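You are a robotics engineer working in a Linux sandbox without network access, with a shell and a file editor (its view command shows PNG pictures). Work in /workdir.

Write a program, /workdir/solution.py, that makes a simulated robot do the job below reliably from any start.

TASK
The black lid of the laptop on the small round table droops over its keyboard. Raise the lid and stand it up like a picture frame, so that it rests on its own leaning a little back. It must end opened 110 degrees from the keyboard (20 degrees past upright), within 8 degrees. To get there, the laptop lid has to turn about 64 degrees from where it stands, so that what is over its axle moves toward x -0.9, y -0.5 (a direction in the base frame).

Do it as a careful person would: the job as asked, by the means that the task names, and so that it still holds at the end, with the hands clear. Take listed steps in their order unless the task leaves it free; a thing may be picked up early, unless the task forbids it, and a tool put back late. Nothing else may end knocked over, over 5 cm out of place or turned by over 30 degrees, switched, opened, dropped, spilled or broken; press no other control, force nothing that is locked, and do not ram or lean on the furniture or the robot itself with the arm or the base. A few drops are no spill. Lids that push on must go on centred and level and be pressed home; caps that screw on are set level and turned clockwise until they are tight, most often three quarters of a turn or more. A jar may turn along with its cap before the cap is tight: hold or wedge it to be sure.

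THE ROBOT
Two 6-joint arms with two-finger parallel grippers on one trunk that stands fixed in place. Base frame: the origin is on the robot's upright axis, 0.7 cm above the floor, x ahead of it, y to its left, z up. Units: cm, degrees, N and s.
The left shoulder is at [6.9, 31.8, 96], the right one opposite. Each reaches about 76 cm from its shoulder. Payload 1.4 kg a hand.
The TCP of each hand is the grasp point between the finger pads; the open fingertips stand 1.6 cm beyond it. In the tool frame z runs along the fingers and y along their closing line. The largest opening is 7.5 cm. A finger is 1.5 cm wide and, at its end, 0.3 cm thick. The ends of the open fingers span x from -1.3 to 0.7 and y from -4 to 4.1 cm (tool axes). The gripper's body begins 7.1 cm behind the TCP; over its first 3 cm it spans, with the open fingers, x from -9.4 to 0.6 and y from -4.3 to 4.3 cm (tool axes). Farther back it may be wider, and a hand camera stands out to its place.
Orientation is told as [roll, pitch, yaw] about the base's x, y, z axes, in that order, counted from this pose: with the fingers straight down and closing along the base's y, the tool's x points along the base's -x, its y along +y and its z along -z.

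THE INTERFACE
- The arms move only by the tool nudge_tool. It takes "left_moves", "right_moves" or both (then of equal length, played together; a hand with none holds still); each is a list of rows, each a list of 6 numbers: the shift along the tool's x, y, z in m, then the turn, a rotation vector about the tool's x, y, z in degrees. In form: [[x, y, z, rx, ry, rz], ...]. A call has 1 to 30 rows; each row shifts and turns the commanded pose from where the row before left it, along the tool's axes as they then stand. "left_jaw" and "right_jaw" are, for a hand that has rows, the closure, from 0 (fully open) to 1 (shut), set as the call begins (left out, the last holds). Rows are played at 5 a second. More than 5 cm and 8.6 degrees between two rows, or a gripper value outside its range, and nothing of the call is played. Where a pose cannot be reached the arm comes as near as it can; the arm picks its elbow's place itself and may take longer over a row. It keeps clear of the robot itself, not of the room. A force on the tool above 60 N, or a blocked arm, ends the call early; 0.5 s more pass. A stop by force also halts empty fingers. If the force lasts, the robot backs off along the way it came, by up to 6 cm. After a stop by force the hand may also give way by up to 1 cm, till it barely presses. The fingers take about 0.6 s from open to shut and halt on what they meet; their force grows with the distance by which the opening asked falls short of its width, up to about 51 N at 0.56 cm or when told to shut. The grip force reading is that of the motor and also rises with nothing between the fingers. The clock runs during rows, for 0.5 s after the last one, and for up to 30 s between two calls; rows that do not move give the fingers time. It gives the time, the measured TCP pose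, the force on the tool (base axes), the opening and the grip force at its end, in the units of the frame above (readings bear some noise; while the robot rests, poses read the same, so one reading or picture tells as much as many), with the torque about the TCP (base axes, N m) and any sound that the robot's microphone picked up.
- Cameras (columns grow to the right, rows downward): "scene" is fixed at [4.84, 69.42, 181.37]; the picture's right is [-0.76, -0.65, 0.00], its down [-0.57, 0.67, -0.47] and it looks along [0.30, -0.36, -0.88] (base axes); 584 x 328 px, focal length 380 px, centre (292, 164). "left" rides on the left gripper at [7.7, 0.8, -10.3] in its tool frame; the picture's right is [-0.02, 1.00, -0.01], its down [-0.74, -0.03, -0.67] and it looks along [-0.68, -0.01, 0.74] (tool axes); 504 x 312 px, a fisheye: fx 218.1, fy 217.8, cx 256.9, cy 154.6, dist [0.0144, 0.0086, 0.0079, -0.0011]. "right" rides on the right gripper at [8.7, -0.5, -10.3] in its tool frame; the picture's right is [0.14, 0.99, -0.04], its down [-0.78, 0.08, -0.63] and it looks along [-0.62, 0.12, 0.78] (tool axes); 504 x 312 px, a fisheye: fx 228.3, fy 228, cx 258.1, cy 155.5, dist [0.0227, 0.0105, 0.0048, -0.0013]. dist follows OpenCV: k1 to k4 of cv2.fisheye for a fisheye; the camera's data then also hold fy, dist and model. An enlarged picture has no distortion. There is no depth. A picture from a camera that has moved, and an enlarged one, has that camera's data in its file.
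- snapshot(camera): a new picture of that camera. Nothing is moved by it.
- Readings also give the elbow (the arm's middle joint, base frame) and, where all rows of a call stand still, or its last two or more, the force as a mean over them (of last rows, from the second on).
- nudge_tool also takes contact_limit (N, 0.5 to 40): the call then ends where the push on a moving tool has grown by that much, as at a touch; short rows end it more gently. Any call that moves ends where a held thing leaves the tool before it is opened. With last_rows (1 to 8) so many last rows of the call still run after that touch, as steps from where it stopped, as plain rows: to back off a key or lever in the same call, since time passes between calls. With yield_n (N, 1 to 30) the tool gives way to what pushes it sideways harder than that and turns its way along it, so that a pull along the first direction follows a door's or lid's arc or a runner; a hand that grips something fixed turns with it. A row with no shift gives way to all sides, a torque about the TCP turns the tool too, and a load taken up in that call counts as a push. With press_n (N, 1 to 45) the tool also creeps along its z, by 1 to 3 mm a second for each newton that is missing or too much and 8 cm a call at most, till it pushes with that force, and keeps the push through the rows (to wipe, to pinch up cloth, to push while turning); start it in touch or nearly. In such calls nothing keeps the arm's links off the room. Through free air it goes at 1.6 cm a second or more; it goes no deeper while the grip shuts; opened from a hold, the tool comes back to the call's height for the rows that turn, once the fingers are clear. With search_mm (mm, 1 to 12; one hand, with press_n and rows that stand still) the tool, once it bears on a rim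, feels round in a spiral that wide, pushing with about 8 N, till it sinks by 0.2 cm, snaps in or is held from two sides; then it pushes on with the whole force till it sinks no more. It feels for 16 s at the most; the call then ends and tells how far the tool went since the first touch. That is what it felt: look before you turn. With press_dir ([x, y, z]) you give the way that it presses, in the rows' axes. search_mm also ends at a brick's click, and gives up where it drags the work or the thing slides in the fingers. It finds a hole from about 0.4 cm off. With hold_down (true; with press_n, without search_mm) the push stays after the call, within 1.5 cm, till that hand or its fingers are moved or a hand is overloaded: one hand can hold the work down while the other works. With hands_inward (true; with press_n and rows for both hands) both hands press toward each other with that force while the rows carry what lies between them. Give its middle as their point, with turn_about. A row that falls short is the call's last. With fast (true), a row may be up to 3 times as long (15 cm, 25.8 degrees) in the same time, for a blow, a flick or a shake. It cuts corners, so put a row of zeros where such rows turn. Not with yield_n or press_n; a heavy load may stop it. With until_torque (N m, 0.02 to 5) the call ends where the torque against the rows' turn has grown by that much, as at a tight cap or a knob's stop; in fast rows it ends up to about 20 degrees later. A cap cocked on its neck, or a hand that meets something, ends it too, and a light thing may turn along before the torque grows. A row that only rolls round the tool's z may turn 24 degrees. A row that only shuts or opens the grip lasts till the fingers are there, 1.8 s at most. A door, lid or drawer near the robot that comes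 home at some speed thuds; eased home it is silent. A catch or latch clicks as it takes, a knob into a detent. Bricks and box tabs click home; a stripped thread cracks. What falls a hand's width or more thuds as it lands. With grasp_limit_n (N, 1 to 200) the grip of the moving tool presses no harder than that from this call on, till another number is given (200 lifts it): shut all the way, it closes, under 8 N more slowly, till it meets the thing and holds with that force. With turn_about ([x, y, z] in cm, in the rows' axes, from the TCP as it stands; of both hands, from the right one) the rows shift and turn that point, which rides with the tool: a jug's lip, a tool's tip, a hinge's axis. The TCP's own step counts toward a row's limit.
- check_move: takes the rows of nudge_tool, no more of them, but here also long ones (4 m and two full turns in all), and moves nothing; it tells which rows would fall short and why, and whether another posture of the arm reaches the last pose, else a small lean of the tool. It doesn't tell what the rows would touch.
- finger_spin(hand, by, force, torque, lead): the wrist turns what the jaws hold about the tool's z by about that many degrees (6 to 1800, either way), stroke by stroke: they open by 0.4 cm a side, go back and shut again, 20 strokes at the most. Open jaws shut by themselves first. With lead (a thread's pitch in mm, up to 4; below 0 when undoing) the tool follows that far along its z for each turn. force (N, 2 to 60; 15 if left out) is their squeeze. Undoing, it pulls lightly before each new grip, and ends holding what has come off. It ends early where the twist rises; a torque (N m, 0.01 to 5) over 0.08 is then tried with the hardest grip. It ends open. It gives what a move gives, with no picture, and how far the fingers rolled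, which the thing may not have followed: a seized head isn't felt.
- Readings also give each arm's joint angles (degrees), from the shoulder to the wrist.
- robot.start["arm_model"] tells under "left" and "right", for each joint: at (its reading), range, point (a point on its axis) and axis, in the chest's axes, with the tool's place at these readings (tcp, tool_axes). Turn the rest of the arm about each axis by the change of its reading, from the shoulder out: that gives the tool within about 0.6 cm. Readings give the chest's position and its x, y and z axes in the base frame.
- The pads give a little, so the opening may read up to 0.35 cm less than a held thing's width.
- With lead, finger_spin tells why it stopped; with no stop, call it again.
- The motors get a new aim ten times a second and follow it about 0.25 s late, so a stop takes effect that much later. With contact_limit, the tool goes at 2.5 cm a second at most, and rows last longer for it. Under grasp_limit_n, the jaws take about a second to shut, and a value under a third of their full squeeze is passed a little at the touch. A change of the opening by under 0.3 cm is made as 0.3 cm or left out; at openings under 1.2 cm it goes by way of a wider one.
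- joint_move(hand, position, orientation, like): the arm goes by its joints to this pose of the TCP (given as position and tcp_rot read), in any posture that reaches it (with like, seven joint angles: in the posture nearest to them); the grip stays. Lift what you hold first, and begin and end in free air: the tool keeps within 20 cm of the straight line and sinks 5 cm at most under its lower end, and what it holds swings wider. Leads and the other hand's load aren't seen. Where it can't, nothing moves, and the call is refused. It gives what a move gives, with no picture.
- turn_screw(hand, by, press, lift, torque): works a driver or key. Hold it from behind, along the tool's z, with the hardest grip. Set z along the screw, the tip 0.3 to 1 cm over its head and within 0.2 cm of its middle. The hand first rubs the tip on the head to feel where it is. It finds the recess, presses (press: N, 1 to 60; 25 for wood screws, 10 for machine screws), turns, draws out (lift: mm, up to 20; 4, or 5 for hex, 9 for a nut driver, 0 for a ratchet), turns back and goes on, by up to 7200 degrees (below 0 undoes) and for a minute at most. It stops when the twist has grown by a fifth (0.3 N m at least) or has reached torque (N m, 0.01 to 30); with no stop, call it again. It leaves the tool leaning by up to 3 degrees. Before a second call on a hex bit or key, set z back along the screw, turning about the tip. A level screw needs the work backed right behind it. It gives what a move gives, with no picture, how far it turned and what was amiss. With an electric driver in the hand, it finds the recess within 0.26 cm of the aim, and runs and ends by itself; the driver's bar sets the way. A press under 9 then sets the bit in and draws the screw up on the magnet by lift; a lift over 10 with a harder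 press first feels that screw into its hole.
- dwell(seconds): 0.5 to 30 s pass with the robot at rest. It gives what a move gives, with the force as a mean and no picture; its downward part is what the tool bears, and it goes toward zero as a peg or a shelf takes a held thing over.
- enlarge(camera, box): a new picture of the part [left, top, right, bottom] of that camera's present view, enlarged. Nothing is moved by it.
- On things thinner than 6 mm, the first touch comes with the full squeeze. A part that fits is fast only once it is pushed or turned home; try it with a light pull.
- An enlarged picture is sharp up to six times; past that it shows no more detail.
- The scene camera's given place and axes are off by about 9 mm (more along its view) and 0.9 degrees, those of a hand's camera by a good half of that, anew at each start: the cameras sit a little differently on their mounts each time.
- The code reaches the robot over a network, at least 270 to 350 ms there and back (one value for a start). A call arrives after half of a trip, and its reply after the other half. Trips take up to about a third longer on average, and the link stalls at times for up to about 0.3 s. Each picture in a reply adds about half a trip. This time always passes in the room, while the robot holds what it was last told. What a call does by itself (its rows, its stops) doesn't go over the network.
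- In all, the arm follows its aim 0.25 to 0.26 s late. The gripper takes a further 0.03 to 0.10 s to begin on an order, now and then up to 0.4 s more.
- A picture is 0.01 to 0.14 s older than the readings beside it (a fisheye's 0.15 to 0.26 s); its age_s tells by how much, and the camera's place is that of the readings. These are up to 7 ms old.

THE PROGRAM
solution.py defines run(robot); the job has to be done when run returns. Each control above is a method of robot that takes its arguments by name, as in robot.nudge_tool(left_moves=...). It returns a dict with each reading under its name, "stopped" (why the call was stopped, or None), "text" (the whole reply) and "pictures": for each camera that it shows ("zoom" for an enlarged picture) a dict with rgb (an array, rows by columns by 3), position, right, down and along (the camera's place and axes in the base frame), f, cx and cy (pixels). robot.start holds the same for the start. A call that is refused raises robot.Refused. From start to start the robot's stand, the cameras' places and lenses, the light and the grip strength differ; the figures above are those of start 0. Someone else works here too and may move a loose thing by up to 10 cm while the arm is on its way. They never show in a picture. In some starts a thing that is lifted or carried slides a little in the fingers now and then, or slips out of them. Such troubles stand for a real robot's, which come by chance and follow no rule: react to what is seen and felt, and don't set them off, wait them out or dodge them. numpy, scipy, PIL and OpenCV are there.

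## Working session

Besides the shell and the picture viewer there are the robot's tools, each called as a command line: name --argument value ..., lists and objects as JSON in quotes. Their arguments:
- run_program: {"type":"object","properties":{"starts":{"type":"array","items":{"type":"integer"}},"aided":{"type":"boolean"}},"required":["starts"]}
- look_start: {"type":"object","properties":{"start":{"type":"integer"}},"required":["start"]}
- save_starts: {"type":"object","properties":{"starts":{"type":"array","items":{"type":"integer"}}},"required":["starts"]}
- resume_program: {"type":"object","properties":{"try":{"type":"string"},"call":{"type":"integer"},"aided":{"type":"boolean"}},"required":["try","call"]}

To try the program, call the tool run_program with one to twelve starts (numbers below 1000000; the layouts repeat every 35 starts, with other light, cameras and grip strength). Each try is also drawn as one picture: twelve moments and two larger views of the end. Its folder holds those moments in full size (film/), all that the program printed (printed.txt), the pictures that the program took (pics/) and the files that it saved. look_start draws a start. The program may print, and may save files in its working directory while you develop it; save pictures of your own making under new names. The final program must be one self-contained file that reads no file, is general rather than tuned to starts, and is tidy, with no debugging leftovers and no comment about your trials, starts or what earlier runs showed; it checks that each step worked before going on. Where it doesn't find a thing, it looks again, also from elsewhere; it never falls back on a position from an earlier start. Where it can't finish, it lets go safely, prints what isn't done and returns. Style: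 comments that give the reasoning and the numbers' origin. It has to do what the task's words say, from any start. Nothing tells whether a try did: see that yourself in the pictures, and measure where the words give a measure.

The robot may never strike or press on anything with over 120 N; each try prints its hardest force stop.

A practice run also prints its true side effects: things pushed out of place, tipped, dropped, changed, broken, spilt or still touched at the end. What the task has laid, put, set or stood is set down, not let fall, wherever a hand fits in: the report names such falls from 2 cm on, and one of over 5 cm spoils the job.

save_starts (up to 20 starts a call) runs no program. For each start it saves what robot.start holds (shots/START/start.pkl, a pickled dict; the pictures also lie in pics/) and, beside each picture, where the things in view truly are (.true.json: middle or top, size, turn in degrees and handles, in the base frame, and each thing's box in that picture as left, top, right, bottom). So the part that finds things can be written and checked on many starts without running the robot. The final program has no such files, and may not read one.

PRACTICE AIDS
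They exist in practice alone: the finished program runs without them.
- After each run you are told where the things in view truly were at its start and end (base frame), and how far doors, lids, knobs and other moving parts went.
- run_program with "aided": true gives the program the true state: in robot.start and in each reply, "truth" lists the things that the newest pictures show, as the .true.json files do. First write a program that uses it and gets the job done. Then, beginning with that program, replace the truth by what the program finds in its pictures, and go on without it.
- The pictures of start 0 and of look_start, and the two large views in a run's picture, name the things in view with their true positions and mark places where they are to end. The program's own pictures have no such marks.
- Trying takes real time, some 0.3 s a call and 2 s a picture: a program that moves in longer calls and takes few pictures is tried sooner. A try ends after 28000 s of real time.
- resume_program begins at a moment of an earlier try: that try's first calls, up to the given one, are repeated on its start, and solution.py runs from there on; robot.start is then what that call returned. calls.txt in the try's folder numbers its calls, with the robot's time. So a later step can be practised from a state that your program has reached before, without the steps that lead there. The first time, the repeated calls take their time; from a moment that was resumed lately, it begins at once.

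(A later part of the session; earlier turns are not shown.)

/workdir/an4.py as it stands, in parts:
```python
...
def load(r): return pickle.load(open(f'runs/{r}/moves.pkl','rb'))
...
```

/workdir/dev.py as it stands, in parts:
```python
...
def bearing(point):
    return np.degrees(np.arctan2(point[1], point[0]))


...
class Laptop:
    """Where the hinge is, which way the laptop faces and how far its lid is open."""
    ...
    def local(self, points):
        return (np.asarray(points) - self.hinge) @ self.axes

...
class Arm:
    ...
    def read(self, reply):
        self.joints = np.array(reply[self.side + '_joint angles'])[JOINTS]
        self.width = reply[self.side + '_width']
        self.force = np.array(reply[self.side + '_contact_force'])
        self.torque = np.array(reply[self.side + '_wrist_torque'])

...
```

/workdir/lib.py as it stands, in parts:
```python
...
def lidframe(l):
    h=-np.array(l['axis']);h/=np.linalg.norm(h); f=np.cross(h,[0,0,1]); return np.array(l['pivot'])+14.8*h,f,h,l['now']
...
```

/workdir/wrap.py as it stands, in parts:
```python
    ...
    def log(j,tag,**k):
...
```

View /tmp/a.png

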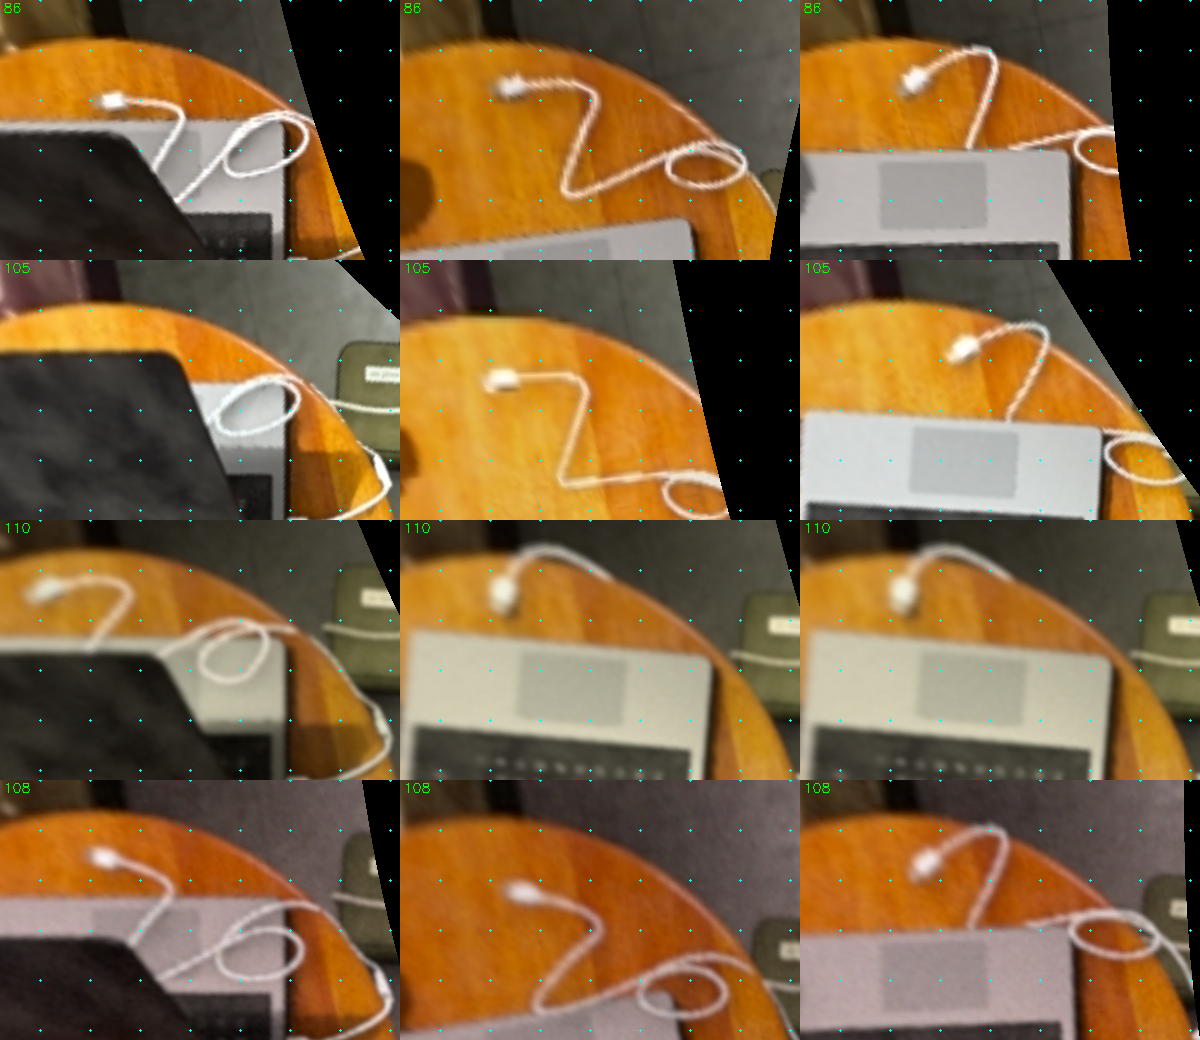

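```bash
cd /workdir; ls runs/055_start86/pics | head -8; python - <<'EOF'
from PIL import Image
import glob
ims=[]
for r in ('055_start86','055_start108'):
    fs=sorted(glob.glob(f'runs/{r}/film/*.png'))
    for f in (fs[0],fs[1],fs[-1]):
        ims.append(Image.open(f).convert('RGB'))
print(ims[0].size)
w,h=ims[0].size
o=Image.new('RGB',(w*3,h*2))
for i,m in enumerate(ims): o.paste(m,(i%3*w,i//3*h))
o.thumbnail((1500,1500));o.save('/tmp/a.png')
EOF
grep -v "^drag" runs/055_start112/log.txt | cut -c1-75 | sed -n 3,60p
```

```text
000_left.json
000_left.png
000_right.json
000_right.png
000_scene.json
000_scene.png
007_scene.json
007_scene.png
(640, 400)
sight 46(0 0)0 err [-0.1 -0.6  0.  -0.7  0.2] shares [0.64 0.75]
straddled skew 56 est 46 r 220 w7.5 0.0 F [10.  4.  2.] [6. 4. 1.]
off  w7.5 0.0 F [ 3. -0. -0.] [4. 4. 1.]
sight 52(-5 0)-2c[-2 -2 0] err [-0.2 -0.5  0.  -0.5  0.2] shares [0.7  0.77
sight 52(-5 0)-2c[-2 -2 0] err [-0.2 -0.4  0.  -0.6  0. ] shares [0.68 0.79
straddled skew 45 est 52 r 205 w7.5 0.0 F [5. 1. 0.] [7. 6. 3.]
pull s 42 T 0 est 53 r 203 f 0 h 0 z 0 w7.5 0.0 F [ 3.  2. -2.] [7. 6. 3.]
pull s 40 T 2 est 57 r 202 f 0 h 0 z 0 w7.5 0.0 F [10.  4.  0.] [8. 6. 3.]
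pull s 36 T 2 est 60 r 203 f 0 h 0 z 0 w7.5 0.0 F [8. 2. 2.] [6. 4. 4.]
pull s 33 T 2 est 64 r 206 f 0 h 0 z 0 w7.5 0.0 F [9. 3. 1.] [7. 6. 3.]
pull s 29 T 1 est 68 r 208 f 0 h 0 z 0 w7.5 0.0 F [7. 2. 0.] [7. 4. 3.]
pull s 25 T 0 est 71 r 211 f 0 h 0 z 0 w7.5 0.0 F [ 6.  1. -0.] [7. 5. 2.]
pull s 22 T 0 est 73 r 212 f 0 h 0 z 0 w7.5 0.0 F [ 8.  2. -1.] [8. 6. 3.]
pull s 20 T 1 est 76 r 213 f 0 h 0 z 0 w7.5 0.0 F [ 7.  2. -1.] [6. 5. 3.]
pull s 17 T 2 est 79 r 215 f 0 h 0 z 0 w7.5 0.0 F [6. 2. 0.] [6. 6. 2.]
pull s 14 T 2 est 81 r 216 f 0 h 0 z 0 w7.5 0.0 F [ 5.  2. -0.] [7. 5. 3.]
pull s 12 T 4 est 84 r 217 f 0 h 0 z 0 w7.5 0.0 F [3. 2. 0.] [7. 6. 3.]
pull s 9 T 4 est 87 r 219 f 0 h 0 z 0 w7.5 0.0 F [7. 1. 3.] [7. 6. 3.]
pull s 6 T 4 est 90 r 220 f 0 h 0 z 0 w7.5 0.0 F [8. 3. 2.] [9. 7. 3.]
pull s 5 T 5 est 93 r 221 f 0 h 0 z 0 w7.5 0.0 F [9. 0. 3.] [9. 7. 4.]
pull s 6 T 5 est 89 r 206 f 0 h 0 z 0 w5.6 0.0 F [-3.  3.  4.] [8. 5. 3.]
pull s 7 T 11 est 91 r 215 f 0 h 0 z 0 w0.0 0.0 F [-5.  0. -2.] [8. 6. 4.]
pull s 6 T 12 est 95 r 195 f 0 h 0 z 0 w0.0 0.0 F [-2.  2.  0.] [7. 5. 4.]
pull s 5 T 11 est 97 r 215 f 0 h 0 z 0 w0.0 0.0 F [ 4. -0.  1.] [7. 5. 2.]
pull s 6 T 13 est 102 r 198 f 0 h 0 z 0 w0.0 0.0 F [3. 0. 0.] [7. 6. 3.]
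pull s 5 T 10 est 105 r 215 f 0 h 0 z 0 w0.0 0.0 F [3. 0. 1.] [6. 5. 3.]
pull s 6 T 12 est 110 r 201 f 0 h 0 z 0 w0.0 0.0 F [ 4. -1. -0.] [7. 5. 3.]
pull s 5 T 7 est 113 r 214 f 0 h 0 z 0 w0.0 0.0 F [4. 0. 1.] [6. 6. 3.]
ease est 118 w0.0 0.0 F [ 1.  1. -0.] [6. 5. 3.]
ease est 121 w0.0 0.0 F [2. 0. 1.] [6. 5. 3.]
off  w7.5 0.0 F [ 1.  2. -3.] [7. 5. 3.]
sight 52(-18 0)-1 err [-0.3 -0.4  0.  -0.4  0.2] shares [0.77 0.83 0.86]
sight 52(-18 0)-1c[-7 -6 0] err [-0.1 -0.3  0.  -0.5  0.4] shares [0.79 0.8
straddled skew 35 est 53 r 209 w7.5 0.0 F [6. 2. 1.] [3. 2. 2.]
pull s 31 T 0 est 57 r 211 f 0 h 0 z 0 w7.5 0.0 F [ 6.  2. -1.] [3. 2. 1.]
pull s 28 T 0 est 60 r 213 f 0 h 0 z 0 w7.5 0.0 F [7. 2. 0.] [ 3.  2. -0.]
pull s 26 T 0 est 63 r 214 f 0 h 0 z 0 w7.5 0.0 F [ 5.  2. -1.] [3. 3. 1.]
pull s 23 T 1 est 65 r 216 f 0 h 0 z 0 w7.5 0.0 F [ 6.  2. -1.] [3. 3. 3.]
pull s 21 T 1 est 68 r 217 f 0 h 0 z 0 w7.5 0.0 F [ 6.  2. -1.] [2. 1. 1.]
pull s 19 T 2 est 71 r 217 f 0 h 0 z 0 w7.5 0.0 F [5. 1. 1.] [3. 3. 2.]
pull s 17 T 2 est 74 r 219 f 0 h 0 z 0 w7.5 0.0 F [6. 1. 1.] [4. 3. 2.]
pull s 15 T 2 est 77 r 221 f 0 h 0 z 0 w7.5 0.0 F [5. 2. 1.] [2. 2. 1.]
pull s 13 T 2 est 80 r 222 f 0 h 0 z 0 w7.5 0.0 F [6. 1. 0.] [3. 2. 2.]
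pull s 11 T 4 est 83 r 222 f 0 h 0 z 0 w7.5 0.0 F [6. 1. 2.] [ 3.  2. -0.]
pull s 9 T 4 est 85 r 223 f 0 h 0 z 0 w7.5 0.0 F [5. 1. 3.] [3. 2. 1.]
pull s 8 T 5 est 85 r 203 f 0 h 0 z 0 w4.5 0.0 F [-3.  3.  0.] [3. 3. 0.]
pull s 8 T 11 est 88 r 208 f 0 h 0 z 0 w2.1 0.0 F [ 2. -2. -1.] [3. 2. 2.]
pull s 6 T 10 est 91 r 213 f 0 h 0 z 0 w2.0 0.0 F [2. 1. 1.] [3. 2. 0.]
pull s 6 T 10 est 95 r 219 f 0 h 0 z 0 w2.0 0.0 F [ 4. -2.  6.] [4. 2. 1.]
pull s 6 T 10 est 97 r 224 f 0 h 0 z 0 w2.1 0.0 F [ 3. -1. 17.] [3. 3. 1.]
pull s 6 T 11 est 99 r 227 f 0 h 0 z 0 w2.1 0.0 F [ 2. -0. 20.] [4. 1. 1.]
pull s 6 T 13 est 101 r 230 f 0 h 0 z 0 w2.1 0.0 F [ 2. -3. 25.] [3. 2. 1.]
pull s 6 T 16 est 103 r 233 f 0 h 0 z 0 w2.1 0.0 F [ 1. -2. 26.] [5. 2. 2.]
pull s 6 T 18 est 105 r 234 f 0 h 0 z 0 w2.1 0.0 F [-1. -4. 29.] [3. 3. 0.]
pull s 6 T 20 est 106 r 236 f 0 h 0 z 0 w2.2 0.0 F [-0. -5. 31.] [3. 3. 2.]
pull s 6 T 20 est 107 r 237 f 0 h 0 z 0 w2.2 0.0 F [-2. -3. 31.] [3. 2. 1.]
pull s 6 T 20 est 107 r 238 f 0 h 0 z 0 w2.2 0.0 F [-2. -4. 33.] [4. 3. 0.]
pull s 6 T 20 est 107 r 238 f 0 h 0 z 0 w2.3 0.0 F [-3. -2. 32.] [3. 2. 0.]
```

View /tmp/a.png

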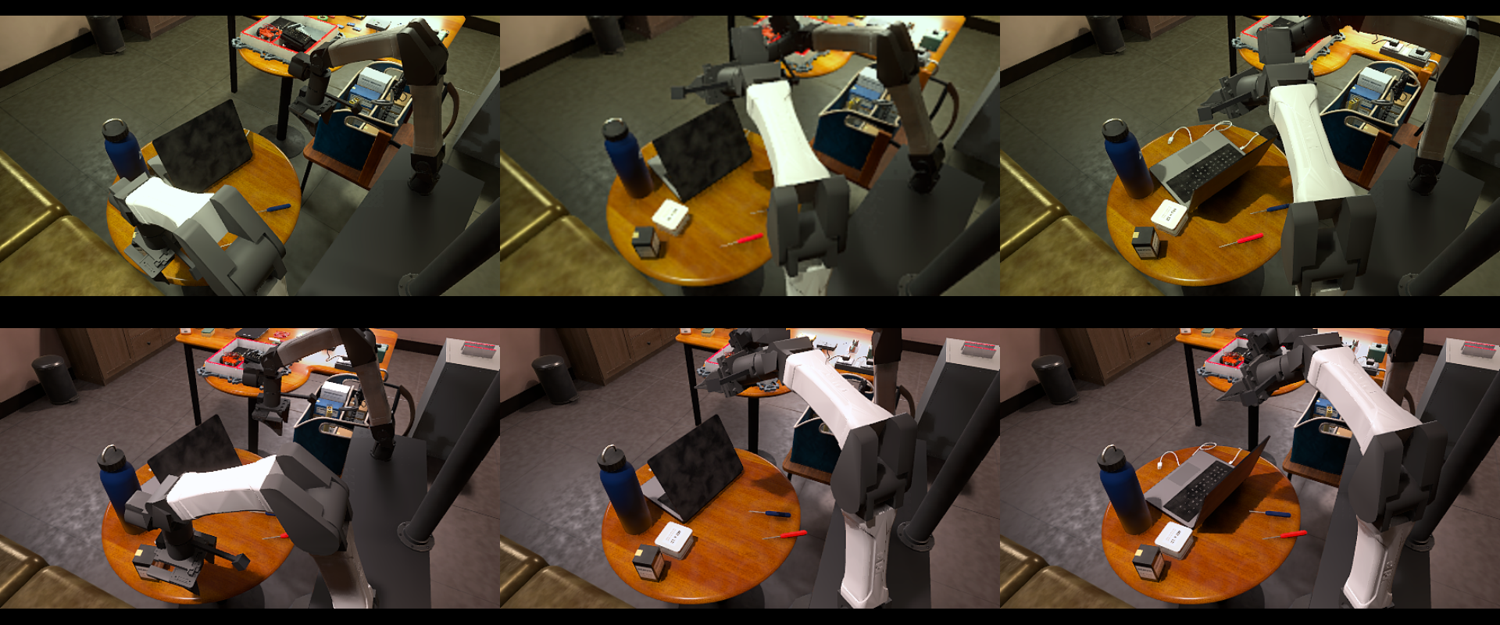

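```bash
cd /workdir; cat an20.py; python an20.py 055_start113 1 | cut -c1-110; python an20.py 055_start105 0 | cut -c1-110 | tail -12
```

```text
# compact pull logs: torque/skew/angle and the fingertip's stray, with the true slide and twist
import pickle,sys,numpy as np,dev
from lib import lidframe
def lap(t):
    O,f,h,th=lidframe(t);return dev.Laptop(O,dev.bearing(f),th)
d='runs/'+sys.argv[1];st,M=pickle.load(open(d+'/moves.pkl','rb'));log=open(d+'/log.txt').read().splitlines();k=-1
which=[int(x) for x in sys.argv[2:]];R=dev.Arm(st,'right')
for n,l in enumerate(log):
    w=l.split()
    if w[0]=='straddled' and log[n+1].startswith('pull'):
        k+=1;L0=None
        if k in which: print('--',' '.join(log[n-1].split()[:9]),' '.join(w[:7]))
    if w[0]=='pull' and k in which:
        m=[m for m in M if m['line']==n][-1];r=m['calls'][-1][1];t=''
        if r.get('lid'):
            L=lap(r['lid']);L0=L0 or L;R.read(r);R.aim=m['goals'].get('right',R.joints)
            t='th %.0f d %.1f %.1f y %.0f tip %.1f %.1f'%(L.angle,*(L0.local(L.world(dev.CENTRE))-dev.CENTRE)[:2],L.yaw-L0.yaw,*L.local(R.place(R.bent(),dev.lower_tip(0)))[:2])
        print('s%s T%s e%s r%s f%s h%s'%tuple(w[2:13:2]),w[15],'|',t,'|',l.split('F')[1].replace('.','').replace('  ',' '))
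-- seated st -1 f 172 h -115 z 16 straddled skew 48 est 66 r 219
s44 T0 e67 r219 f-2 h-1 w7.5 | th 65 d 0.0 0.0 y 0 tip 18.4 -11.3 |  [1 2 1] [-7 0 32]
s42 T4 e67 r219 f-3 h-2 w7.5 | th 65 d 0.0 0.0 y 0 tip 18.2 -11.4 |  [10 -5 2] [-6 1 32]
s46 T8 e67 r222 f-4 h-2 w6.7 | th 65 d -0.1 0.1 y 1 tip 18.2 -11.6 |  [ 8 -5 7] [-1 0 33]
s47 T13 e68 r221 f-4 h-2 w6.7 | th 66 d -0.1 0.1 y 1 tip 18.2 -11.6 |  [5 2 9] [-1 2 32]
s46 T17 e68 r221 f-5 h-2 w6.6 | th 66 d -0.1 0.1 y 1 tip 18.1 -11.5 |  [6 2 8] [-2 2 33]
s46 T21 e70 r223 f-5 h-2 w6.0 | th 68 d -0.1 0.1 y 1 tip 18.1 -11.5 |  [10 -2 10] [-4 2 33]
s43 T23 e73 r226 f-5 h-2 w5.6 | th 70 d -0.1 0.0 y 1 tip 18.1 -11.4 |  [ 9 -2 10] [-4 2 32]
s40 T25 e76 r223 f-4 h-1 w4.8 | th 74 d -0.1 0.0 y 1 tip 18.2 -11.4 |  [1 6 8] [-9 2 34]
s35 T24 e80 r223 f-4 h-2 w4.3 | th 77 d -0.3 0.0 y 1 tip 18.2 -11.5 |  [2 9 7] [-7 2 33]
s31 T24 e83 r224 f-4 h-2 w3.8 | th 81 d -0.3 0.0 y 1 tip 18.2 -11.5 |  [11 -5 10] [-4 3 33]
s28 T23 e88 r224 f-3 h-2 w3.2 | th 85 d -0.2 -0.0 y 1 tip 18.2 -11.5 |  [ 9 -7 11] [-1 2 33]
s23 T21 e90 r224 f-2 h-2 w3.0 | th 88 d -0.2 -0.0 y 1 tip 18.3 -11.4 |  [-3 8 6] [-3 1 33]
s21 T23 e92 r224 f-2 h-2 w2.8 | th 90 d -0.2 -0.0 y 1 tip 18.3 -11.4 |  [ 3 2 10] [-5 1 33]
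s19 T25 e94 r224 f-2 h-2 w2.6 | th 92 d -0.2 -0.0 y 1 tip 18.3 -11.5 |  [ 3 1 10] [-2 2 33]
s17 T26 e100 r225 f-1 h-2 w1.9 | th 98 d -0.1 -0.0 y 1 tip 18.2 -11.5 |  [ 3 -0 12] [-0 1 33]
s11 T23 e109 r220 f15 h-4 w0.6 | th 111 d 1.3 -0.2 y 2 tip 18.5 -11.6 |  [-6 6 6] [-1 0 32]
s5 T13 e113 r218 f18 h-4 w0.6 | th 115 d 1.5 -0.4 y 2 tip 18.4 -11.5 |  [ 3 -6 8] [-5 -0 31]
s26 T17 e61 r215 f-0 h0 w2.8 | th 63 d -0.0 -0.0 y 0 tip 14.9 -13.1 |  [14 -2 1] [ 0 2 21]
s23 T16 e65 r214 f-0 h-0 w2.4 | th 67 d 0.2 0.0 y -1 tip 15.0 -13.1 |  [12 -2 0] [-1 -1 21]
s19 T14 e69 r214 f-0 h-0 w2.0 | th 71 d 0.2 0.0 y -1 tip 15.0 -13.1 |  [2 2 0] [ 1 1 21]
s16 T13 e73 r213 f-1 h-0 w1.6 | th 75 d 0.2 0.0 y -1 tip 15.0 -13.1 |  [4 2 2] [-1 -1 22]
s13 T11 e78 r213 f-1 h1 w1.2 | th 80 d 0.2 0.0 y -1 tip 14.9 -13.0 |  [3 1 3] [ 1 1 21]
s10 T9 e84 r211 f-0 h0 w0.8 | th 86 d 0.2 0.0 y -1 tip 15.0 -13.1 |  [0 4 0] [-1 -1 22]
s6 T4 e89 r210 f-1 h1 w0.7 | th 90 d 0.2 0.0 y -1 tip 14.9 -13.0 |  [6 1 3] [-1 -1 22]
s5 T1 e93 r208 f-0 h-0 w0.8 | th 95 d 0.2 0.0 y -1 tip 15.0 -13.1 |  [ 2 2 -0] [ 0 -0 21]
s5 T0 e97 r208 f-1 h1 w0.8 | th 99 d 0.2 0.0 y -1 tip 14.9 -13.0 |  [ 6 2 -1] [-1 -1 21]
s6 T0 e102 r207 f-1 h1 w0.8 | th 103 d 0.2 0.0 y -1 tip 14.9 -13.0 |  [ 6 2 -2] [-2 -2 22]
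s5 T0 e106 r206 f-2 h1 w0.8 | th 108 d 0.2 0.0 y -1 tip 14.8 -13.0 |  [ 7 0 -3] [ 3 1 20]
s5 T0 e112 r205 f-2 h1 w0.8 | th 113 d 0.2 0.0 y -1 tip 14.8 -12.9 |  [ 7 -0 -4] [-2 -1 22]
```

```bash
cd /workdir; cat an14.py; echo; cat an8.py
```

```text
import pickle,sys,numpy as np,dev
from lib import lidframe
d='runs/'+sys.argv[1];st,moves=pickle.load(open(d+'/moves.pkl','rb'));data=pickle.load(open(d+'/data.pkl','rb'));log=open(d+'/log.txt').read().splitlines()+['end']
H=dev.Laptop.of(data[0]['true']);R=dev.Arm(st,'right');a,b=int(sys.argv[2]),int(sys.argv[3]);thr=float(sys.argv[4]) if len(sys.argv)>4 else -1
f=lambda v:' '.join('%.1f'%x for x in v).replace('-0.0','0').replace('0.0','0');c0=t0=last=None
for i,m in enumerate(moves):
    if not m['calls']: continue
    r=m['calls'][-1][1];R.read(r);R.aim=m['goals'].get('right',m['before']['right'][0])
    if not r.get('lid'): continue
    O,ff,h,th=lidframe(r['lid']);L=dev.Laptop(O,dev.bearing(ff),th);t=dev.bearing(L.local(r['lid']['handles'][0])[::2])-th;t0=t if t0 is None else t0
    c=H.local(r['cable']['centre']) if r.get('cable') else None
    if c0 is None: c0=c
    c=np.zeros(3) if c is None else c-c0
    if a<=m['line']<=b and (last is None or np.linalg.norm(c-last)>thr):
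        last=c;print(i,' '.join(log[m['line']].split()[:5]),'| lid %.0f tilt %.0f roll %.0f'%(th,t-t0,np.degrees(h[2])),f((H.local(L.world(dev.CENTRE))-dev.CENTRE)[:2]),'y%.0f'%(L.yaw-H.yaw),'| tip',f(L.local(R.place(R.bent(),dev.lower_tip(R.width)))),'| cable',f(c))

import pickle,sys,numpy as np,dev
np.set_printoptions(suppress=True,linewidth=200)
S=lambda v:' '.join('%.0f'%x for x in v)
r,a,b=sys.argv[1],int(sys.argv[2]),int(sys.argv[3])
st,M=pickle.load(open(f'runs/{r}/moves.pkl','rb'))
for i,m in enumerate(M):
    if not a<=m['line']<b or not m['calls']:continue
    kw,rep=m['calls'][-1]
    print(i,m['line'],'t%.0f'%rep['time'],{k:(round(v,2)) for k,v in kw.items() if 'moves' not in k},'n',len(kw.get('left_moves') or kw['right_moves']),*[f"{s[0]} aim {S(q)} j {S(np.array(rep[s+'_joint angles'])[dev.JOINTS])} w{rep[s+'_width']}" for s,q in m['goals'].items()],(rep['stopped'] or '')[:60])
```

```bash
cd /workdir; grep -n "" runs/055_start110/log.txt | sed -n 4,36p | cut -c1-100 | sed 's/\. */ /g'; python an14.py 055_start110 12 36 | cut -c1-120 | awk 'NR%2==0'
```

```text
4:seated st 0 f 147 h -111 z 11 w0 0 0 0 F [-2 2 -2 ] [-0 -1 14 ]
5:wedge s 260 heave 0 sh 100 lag -0 f -5 h -1 z -0 w0 0 0 0 F [-4 0 8 ] [ 4 -0 12 ]
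6:wedge s 280 heave 0 sh 100 lag -1 f -5 h 0 z 0 w0 0 0 0 F [-4 1 7 ] [-2 -1 14 ]
7:wedge s 300 heave 0 sh 100 lag 3 f 4 h -4 z 1 w0 0 0 0 F [-4 2 7 ] [ 3 0 12 ]
8:wedge s 320 heave 1 sh 100 lag 8 f 11 h -7 z 1 w0 0 0 8 F [-4 2 6 ] [-1 0 13 ]
9:wedge s 340 heave 3 sh 100 lag 11 f 18 h -9 z 2 w0 0 1 6 F [-4 0 6 ] [ 2 -1 12 ]
10:wedge s 340 heave 6 sh 100 lag 9 f 17 h -7 z 3 w0 0 1 6 F [-6 2 7 ] [ 7 -1 13 ]
11:wedge s 340 heave 9 sh 100 lag 8 f 14 h -5 z 1 w0 0 1 6 F [-9 2 7 ] [ 9 -2 15 ]
12:wedge s 340 heave 12 sh 100 lag 8 f 13 h -5 z 1 w0 0 1 6 F [-11 3 6 ] [ 2 -3 18 ]
13:wedge s 340 heave 14 sh 100 lag 7 f 12 h -3 z 2 w0 0 1 6 F [-12 2 6 ] [ 7 -3 17 ]
14:wedge s 360 heave 16 sh 100 lag 9 f 13 h -5 z 1 w0 0 2 4 F [-16 2 7 ] [ 9 -4 17 ]
15:wedge s 360 heave 19 sh 100 lag 5 f 5 h -4 z 1 w0 0 2 4 F [-16 3 8 ] [ 6 -4 16 ]
16:wedge s 380 heave 20 sh 100 lag -6 f -20 h 5 z 3 w0 0 3 1 F [-18 4 7 ] [10 -7 18 ]
17:wedge s 400 heave 18 sh 100 lag -9 f -30 h 7 z 3 w0 0 3 9 F [-17 4 7 ] [10 -4 22 ]
18:wedge s 420 heave 16 sh 100 lag -5 f -30 h 5 z 3 w0 0 4 4 F [-14 2 7 ] [ 6 -3 23 ]
19:wedge s 440 heave 14 sh 100 lag 6 f -13 h -7 z -2 w0 0 5 2 F [-14 3 6 ] [11 -5 21 ]
20:wedge s 460 heave 16 sh 100 lag 10 f -1 h -11 z -2 w0 0 5 9 F [-14 4 8 ] [ 4 -5 22 ]
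21:wedge s 460 heave 19 sh 100 lag 9 f -0 h -10 z -1 w0 0 5 9 F [-18 4 8 ] [12 -4 22 ]
22:wedge s 460 heave 22 sh 100 lag 9 f 0 h -9 z -0 w0 0 5 9 F [-21 5 7 ] [10 -6 21 ]
23:wedge s 460 heave 24 sh 100 lag 7 f -0 h -7 z -0 w0 0 5 9 F [-21 2 7 ] [13 -6 21 ]
24:wedge s 480 heave 27 sh 100 lag 0 f -4 h 1 z 5 w0 0 6 5 F [-24 4 6 ] [ 6 -8 20 ]
25:wedge s 500 heave 27 sh 100 lag -7 f -14 h 10 z 7 w0 0 7 2 F [-22 3 7 ] [10 -6 20 ]
26:wedge s 520 heave 24 sh 100 lag -5 f -14 h 10 z 7 w0 0 7 2 F [-22 6 7 ] [ 6 -6 23 ]
27:wedge s 540 heave 23 sh 100 lag -5 f -15 h 10 z 9 w0 0 7 2 F [-21 4 9 ] [12 -4 23 ]
28:wedge s 560 heave 21 sh 100 lag -4 f -16 h 11 z 9 w0 0 7 2 F [-19 4 7 ] [ 9 -3 23 ]
29:wedge s 580 heave 20 sh 100 lag -0 f -17 h 5 z 5 w0 0 7 2 F [-17 1 6 ] [ 5 -3 24 ]
30:wedge s 600 heave 20 sh 100 lag -1 f -17 h 7 z 7 w0 0 7 2 F [-17 2 7 ] [ 4 -2 25 ]
31:sight 66(1 -2)-10 err [ 0 5 -0 1  0 3  0 0 1] shares [0 29 0 65 0 83]
32:sight 66(1 -2)-10c[3 -5 -10] err [ 0 6 -0 1  0 3  0 2 -0 1] shares [0 29 0 84]
33:seated st -1 f 141 h -112 z 11 w0 0 0 0 F [ 0 -0 -2 ] [ 1 -1 15 ]
34:straddled skew 52 est 66 r 216 w7 5 0 0 F [ 6 -3 3 ] [-1 -0 26 ]
35:pull s 50 T 0 est 66 r 215 f -1 h -0 z 1 w7 5 0 0 F [-5 5 -0 ] [-2 1 28 ]
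36:pull s 48 T 4 est 68 r 213 f -6 h -2 z -0 w7 5 0 0 F [1 1 1 ] [-3 2 31 ]
30 wedge s 360 heave 16 | lid 52 tilt 0 roll -0 0.5 -0.5 y-3 | tip 16.5 -11.1 1.5 | cable 0 -0.5 -0.1
32 wedge s 380 heave 20 | lid 55 tilt 3 roll -0 1.1 -1.3 y-8 | tip 13.2 -9.4 1.7 | cable 0 -1.8 0.4
34 wedge s 420 heave 16 | lid 57 tilt 3 roll -0 1.3 -1.6 y-9 | tip 12.3 -9.2 1.6 | cable -0.1 -2.2 0.4
36 wedge s 460 heave 16 | lid 60 tilt 0 roll -0 1.3 -1.7 y-9 | tip 15.4 -10.3 1.1 | cable -0.1 -2.5 -0.5
38 wedge s 460 heave 22 | lid 60 tilt 0 roll -0 1.3 -1.7 y-9 | tip 15.5 -10 1.3 | cable -0.1 -2.5 -0.5
40 wedge s 480 heave 27 | lid 62 tilt 3 roll -0 1.2 -1.7 y-9 | tip 15.0 -9.1 1.8 | cable 0.1 -2.6 0.2
42 wedge s 520 heave 24 | lid 66 tilt 5 roll -0 1.2 -1.7 y-9 | tip 13.9 -8.4 2.1 | cable 2.0 -3.6 -1.5
44 wedge s 560 heave 21 | lid 66 tilt 6 roll -0 1.2 -1.7 y-9 | tip 13.6 -8.3 2.3 | cable 2.8 -4.7 -9.6
46 wedge s 600 heave 20 | lid 66 tilt 8 roll -0 1.1 -1.7 y-9 | tip 13.7 -8.7 2.1 | cable 3.0 -4.8 -9.6
48 sight 66(1 -2)-10 err [ | lid 66 tilt 0 roll -0 1.4 -2.3 y-10 | tip 15.0 -8.2 1.3 | cable 2.7 -4.9 -9.8
50 sight 66(1 -2)-10 err [ | lid 66 tilt 0 roll -0 1.4 -2.3 y-10 | tip 15.0 -8.7 4.0 | cable 2.7 -4.9 -9.8
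52 sight 66(1 -2)-10 err [ | lid 66 tilt 0 roll -0 1.4 -2.3 y-10 | tip 15.0 -8.7 4.0 | cable 2.7 -4.9 -9.8
54 sight 66(1 -2)-10 err [ | lid 66 tilt 0 roll -0 1.4 -2.3 y-10 | tip 15.7 -11.5 4.0 | cable 2.7 -4.9 -9.8
56 sight 66(1 -2)-10 err [ | lid 66 tilt 0 roll -0 1.4 -2.3 y-10 | tip 14.8 -19.7 21.6 | cable 2.7 -4.9 -9.8
58 sight 66(1 -2)-10 err [ | lid 66 tilt 0 roll -0 1.4 -2.3 y-10 | tip 8.7 -21.1 38.6 | cable 2.7 -4.9 -9.8
60 sight 66(1 -2)-10c[3 -5 -10] | lid 66 tilt 0 roll -0 1.4 -2.3 y-10 | tip 11.3 -22.6 23.9 | cable 2.7 -4.9 -9.8
62 seated st -1 f 141 | lid 66 tilt 0 roll -0 1.4 -2.3 y-10 | tip 12.7 -21.2 5.3 | cable 2.7 -4.9 -9.8
64 seated st -1 f 141 | lid 66 tilt 0 roll -0 1.4 -2.3 y-10 | tip 15.1 -10.9 2.8 | cable 2.7 -4.9 -9.8
66 straddled skew 52 est 66 | lid 66 tilt 0 roll -0 1.4 -2.3 y-10 | tip 14.3 -11.4 0.6 | cable 2.7 -4.9 -9.8
68 straddled skew 52 est 66 | lid 66 tilt 0 roll -0 1.4 -2.3 y-10 | tip 14.3 -11.4 0.6 | cable 2.7 -4.9 -9.8
70 straddled skew 52 est 66 | lid 66 tilt 0 roll -0 1.4 -2.3 y-10 | tip 14.3 -11.4 0.6 | cable 2.7 -4.9 -9.8
72 pull s 50 T 0 | lid 66 tilt 0 roll -0 1.2 -2.4 y-10 | tip 14.3 -11.3 0.7 | cable 2.7 -4.9 -9.8
74 pull s 49 T 7 | lid 66 tilt 1 roll -0 0.6 -2.4 y-9 | tip 14.1 -11.3 0.6 | cable 2.7 -4.9 -9.8
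```

```bash
cd /workdir; cat rs.py; cat > an23.py <<'EOF'
# end of each pull: felt vs true, strays, drift in easing
import pickle,sys,glob,numpy as np,dev
from lib import lidframe
rows=[]
for d in sorted(glob.glob('runs/0[3-9]*_start*')):
    if d[5:]<sys.argv[1]: continue
    try: st,M=pickle.load(open(d+'/moves.pkl','rb'));log=open(d+'/log.txt').read().splitlines()+['end']*5
    except Exception: continue
    for n,l in enumerate(log):
        w=l.split()
        if w and w[0]=='straddled': first=float(w[4]);t0=[float(x.split()[1].split('(')[0]) for x in log[:n] if x.startswith('sight')][-1:] or [0]
        if w and w[0]=='pull' and log[n+1].startswith('ease') and float(w[6])>105:
            th=lambda k:(lambda r:lidframe(r['lid'])[3] if r.get('lid') else np.nan)([m for m in M if m['line']==k][-1]['calls'][-1][1])
            end=[float(x.split()[1].split('(')[0]) for x in log[n:] if x.startswith('sight')][:1] or [np.nan]
            rows.append([float(w[6]),float(w[4])/10,float(w[10])/10,float(w[12])/10,first-t0[0],th(n),th(n+2),end[0],float(log[n+2].split()[2]),float(w[8])/10])
            print(d[5:8]+d[14:],'e%s T%s r%s f%s h%s o%.0f'%(w[6],w[4],w[8],w[10],w[12],first-t0[0]),'%.0f>%.0f>%.0f'%(th(n),th(n+2),end[0]),end=' | ')
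R=np.array(rows);R=R[np.isfinite(R[:,7])&(R[:,7]>95)];y=R[:,7]-R[:,0]
print('\n',len(R),'sd',y.std(),'mean',y.mean())
for cols in([1],[2],[2,3],[1,2,3],[1,2,3,4],[2,3,4]):
    A=np.c_[np.ones(len(R)),R[:,cols]];c=np.linalg.lstsq(A,y,rcond=None)[0];print(cols,c.round(2),(y-A@c).std().round(2))
EOF
python an23.py 046
cat > an24.py <<'EOF'
# wedge: felt tip rise against true tilt
import pickle,sys,glob,numpy as np,dev
from lib import lidframe
for d in sorted(glob.glob('runs/0[3-9]*_start*')):
    if d[5:]<sys.argv[1]: continue
    try: st,M=pickle.load(open(d+'/moves.pkl','rb'));log=open(d+'/log.txt').read().splitlines()+['end']*5
    except Exception: continue
    R=[]
    for n,l in enumerate(log):
        w=l.split()
        if w and w[0]=='wedge':
            r=[m for m in M if m['line']==n][-1]['calls'][-1][1]
            if r.get('lid'):
                O,ff,h,th=lidframe(r['lid']);L=dev.Laptop(O,dev.bearing(ff),th);t=dev.bearing(L.local(r['lid']['handles'][0])[::2])-th
                R.append([float(w[2]),float(w[4]),float(w[10]),float(w[14]),th,t,L.yaw])
        elif R:
            R=np.array(R);t=R[:,5]-R[0,5]
            print(d[5:8]+d[14:],'%.0f>%.0f s%.0f H%.0f f%.0f z%.0f t%.0f y%.0f'%(R[0,4],R[-1,4],R[-1,0]/10,R[:,1].max(),R[:,2].min(),R[:,3].max(),t.max(),R[-1,6]-R[0,6]),end=' | ');R=[]
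EOF
python an24.py 047
```

```text
import sys; sys.path.insert(0,'/workdir')
import pickle, numpy as np, dev
from lib import truth, lidframe
S=lambda v,d=0:' '.join(f'%.{d}f'%x for x in v)
def job(robot,run,k):
    """Job in the state right after sight number k (from 0) of that run"""
    st,M=pickle.load(open(f'/workdir/runs/{run}/moves.pkl','rb'));D=pickle.load(open(f'/workdir/runs/{run}/data.pkl','rb'))
    lines=open(f'/workdir/runs/{run}/log.txt').read().split('\n');ln=[i for i,l in enumerate(lines) if l.startswith('sight')][k]
    class Px:
        start=dict(st,pictures={})
        def __getattr__(s,n): return getattr(robot,n)
    dev.find_table=lambda p:np.r_[50,0,74.];j=dev.Job(Px())
    m=next(m for m in M if m['line']>ln)
    for a in(j.left,j.right): a.aim,a.joints=m['before'][a.side];a.width=0
    j.laptop=dev.Laptop.of(D[k]['fit'][:len(j.laptop.numbers())]);j.home=dev.Laptop.of(D[k]['home'][:len(j.laptop.numbers())]);j.slips=dict(zip(D[1]['views'],D[1]['slips']))
    j.laptop=j.laptop.opened(j.laptop.angle);j.busy=True
    return j
def true(robot,j):
    for c in('scene','left','right'):
        t=truth(robot.snapshot(camera=c),'laptop lid')
        if t:break
    O,f,h,th=lidframe(t);return dev.Laptop(O,dev.bearing(f),th)
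def show(robot,j):
    L=true(robot,j);return '%.1f(%s)%.0f'%(L.angle,S(j.home.local(L.world(dev.CENTRE))-dev.CENTRE,1),L.yaw-j.home.yaw)
def verbose(): dev.LOG=lambda j,tag,**k:tag!='sight' and print(tag,' '.join('%s %.0f'%x for x in k.items()),'w%.1f'%j.left.width)
04645 e110 T33 r224 f2 h2 o-2 nan>nan>106 | 04657 e110 T23 r213 f-5 h15 o-3 nan>nan>107 | 04658 e112 T29 r223 f26 h1 o-1 nan>nan>109 | 04745 e113 T21 r211 f-3 h7 o-3 nan>nan>110 | 04758 e113 T26 r224 f10 h3 o-1 nan>nan>110 | 04770 e112 T2 r211 f-2 h-1 o-2 nan>nan>111 | 04771 e113 T27 r247 f1 h0 o1 nan>nan>112 | 04772 e113 T5 r231 f-1 h-0 o0 nan>nan>112 | 04773 e114 T13 r202 f-0 h1 o1 nan>nan>114 | 04774 e114 T42 r215 f-4 h-0 o-1 nan>nan>113 | 04775 e113 T23 r209 f-3 h4 o-1 nan>nan>109 | 04776 e112 T5 r212 f-1 h1 o-3 nan>nan>114 | 04777 e112 T0 r222 f1 h-0 o0 nan>nan>110 | 04778 e111 T65 r229 f-0 h-2 o-1 nan>nan>116 | 04779 e111 T5 r217 f-1 h1 o0 nan>nan>109 | 04970 e112 T4 r211 f0 h-1 o-2 110>110>110 | 04973 e111 T39 r232 f-1 h-1 o3 110>110>111 | 04975 e111 T36 r213 f-2 h-0 o-1 107>110>110 | 04978 e114 T26 r227 f-1 h-2 o1 112>114>114 | 04980 e115 T31 r241 f2 h-0 o3 112>112>113 | 04981 e112 T12 r230 f5 h1 o-1 113>113>113 | 04982 e112 T6 r207 f-1 h-1 o-1 110>111>111 | 04983 e113 T15 r227 f-0 h0 o2 111>112>113 | 04984 e114 T8 r224 f0 h1 o-1 113>115>116 | 04985 e114 T13 r213 f-1 h3 o-4 111>113>113 | 04986 e113 T15 r219 f5 h4 o-1 109>111>111 | 04989 e112 T0 r207 f0 h0 o-1 110>112>112 | 05198 e111 T26 r222 f-5 h8 o-1 103>104>104 | 05198 e109 T0 r268 f-2 h0 o3 104>104>104 | 05198 e109 T0 r274 f-3 h0 o4 104>104>104 | 05198 e110 T0 r274 f-4 h-0 o4 105>105>105 | 05198 e110 T0 r271 f-3 h-0 o3 105>105>105 | 054100 e113 T27 r226 f10 h-1 o2 112>112>113 | 054101 e112 T13 r208 f0 h-0 o0 111>112>112 | 054103 e113 T37 r246 f2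 h-1 o1 110>110>112 | 05486 e113 T10 r213 f-0 h4 o-1 110>111>111 | 05487 e112 T5 r212 f5 h1 o-2 109>109>109 | 05488 e108 T10 r198 f-0 h-0 o-2 110>112>112 | 05490 e113 T15 r216 f-5 h4 o-1 107>111>111 | 05491 e112 T28 r222 f-9 h7 o-2 108>108>109 | 05492 e113 T0 r211 f-1 h0 o3 114>114>114 | 05495 e113 T7 r211 f-1 h-0 o-2 110>110>111 | 05498 e113 T32 r223 f-4 h7 o0 104>104>105 | 05498 e114 T13 r207 f-3 h-0 o3 110>110>110 | 055105 e112 T0 r205 f-2 h1 o-3 113>116>116 | 055106 e112 T19 r217 f-2 h-2 o-1 109>110>111 | 055108 e111 T34 r217 f-8 h3 o0 106>110>110 | 055109 e112 T28 r225 f1 h0 o0 111>112>112 | 055110 e114 T32 r219 f-10 h-3 o0 108>110>110 | 055112 e113 T7 r214 f0 h0 o0 52>52>52 | 055112 e108 T20 r239 f0 h0 o1 81>75>75 | 055113 e113 T13 r218 f18 h-4 o0 115>118>118 | 05586 e113 T9 r213 f2 h1 o-1 110>112>112 | 05587 e109 T14 r219 f12 h4 o1 106>108>109 | 05591 e112 T35 r230 f-8 h3 o0 109>110>110 | 05597 e114 T36 r220 f-5 h5 o-2 109>111>111 | 05598 e113 T27 r225 f-3 h2 o0 105>106>106 | 
 55 sd 2.695818617141911 mean -1.5272727272727273
[1] [-1.49 -0.02] 2.7
[2] [-1.52  1.3 ] 2.58
[2, 3] [-1.09  0.91 -3.2 ] 2.39
[1, 2, 3] [-1.24  0.09  0.91 -3.25] 2.39
[1, 2, 3, 4] [-1.16  0.07  0.78 -4.58 -0.56] 2.18
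[2, 3, 4] [-1.04  0.77 -4.55 -0.57] 2.18
04875 51>66 s56 H21 f-28 z13 t7 y-1 | 04973 60>60 s58 H22 f-3 z-2 t0 y0 | 04975 51>59 s44 H25 f-41 z8 t7 y-2 | 04978 50>66 s60 H16 f-13 z-1 t0 y0 | 04980 51>68 s60 H13 f-7 z3 t0 y0 | 04981 45>71 s60 H7 f-6 z2 t0 y0 | 04982 62>69 s60 H16 f-8 z-1 t0 y0 | 04983 60>66 s60 H8 f-7 z6 t0 y0 | 04984 58>70 s60 H7 f-8 z5 t0 y0 | 04985 62>62 s60 H20 f-4 z1 t0 y-2 | 04986 61>62 s60 H17 f-1 z3 t0 y1 | 05198 55>64 s54 H21 f-12 z13 t2 y-2 | 054101 55>70 s60 H18 f-18 z1 t0 y0 | 054103 45>65 s60 H8 f-5 z1 t0 y-1 | 05486 61>61 s60 H16 f-1 z2 t0 y0 | 05486 59>68 s60 H18 f-19 z4 t0 y0 | 05487 49>63 s60 H12 f2 z10 t0 y-1 | 05488 46>67 s60 H21 f-9 z-2 t0 y0 | 05490 55>64 s60 H16 f-25 z4 t0 y-2 | 05491 55>56 s46 H25 f-3 z-1 t0 y-1 | 05492 62>71 s60 H4 f-5 z4 t0 y0 | 05495 61>65 s60 H11 f-4 z5 t0 y0 | 05497 62>62 s60 H4 f-3 z8 t0 y-1 | 05498 55>64 s60 H21 f-18 z10 t4 y-2 | 055106 63>68 s60 H21 f-13 z1 t0 y-1 | 055108 60>60 s60 H21 f-3 z-2 t0 y0 | 055109 49>66 s60 H15 f-21 z9 t1 y-2 | 055110 51>66 s60 H27 f-30 z9 t7 y-9 | 055113 50>64 s60 H15 f-15 z-2 t0 y0 | 05586 61>61 s60 H15 f-1 z3 t0 y0 | 05586 59>68 s60 H18 f-19 z3 t0 y0 | 05587 49>63 s60 H11 f1 z8 t0 y-1 | 05591 55>56 s46 H26 f-3 z-1 t0 y-1 | 05597 62>62 s60 H4 f-4 z8 t0 y-1 | 05598 55>64 s54 H21 f-16 z12 t2 y-1 | 
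```

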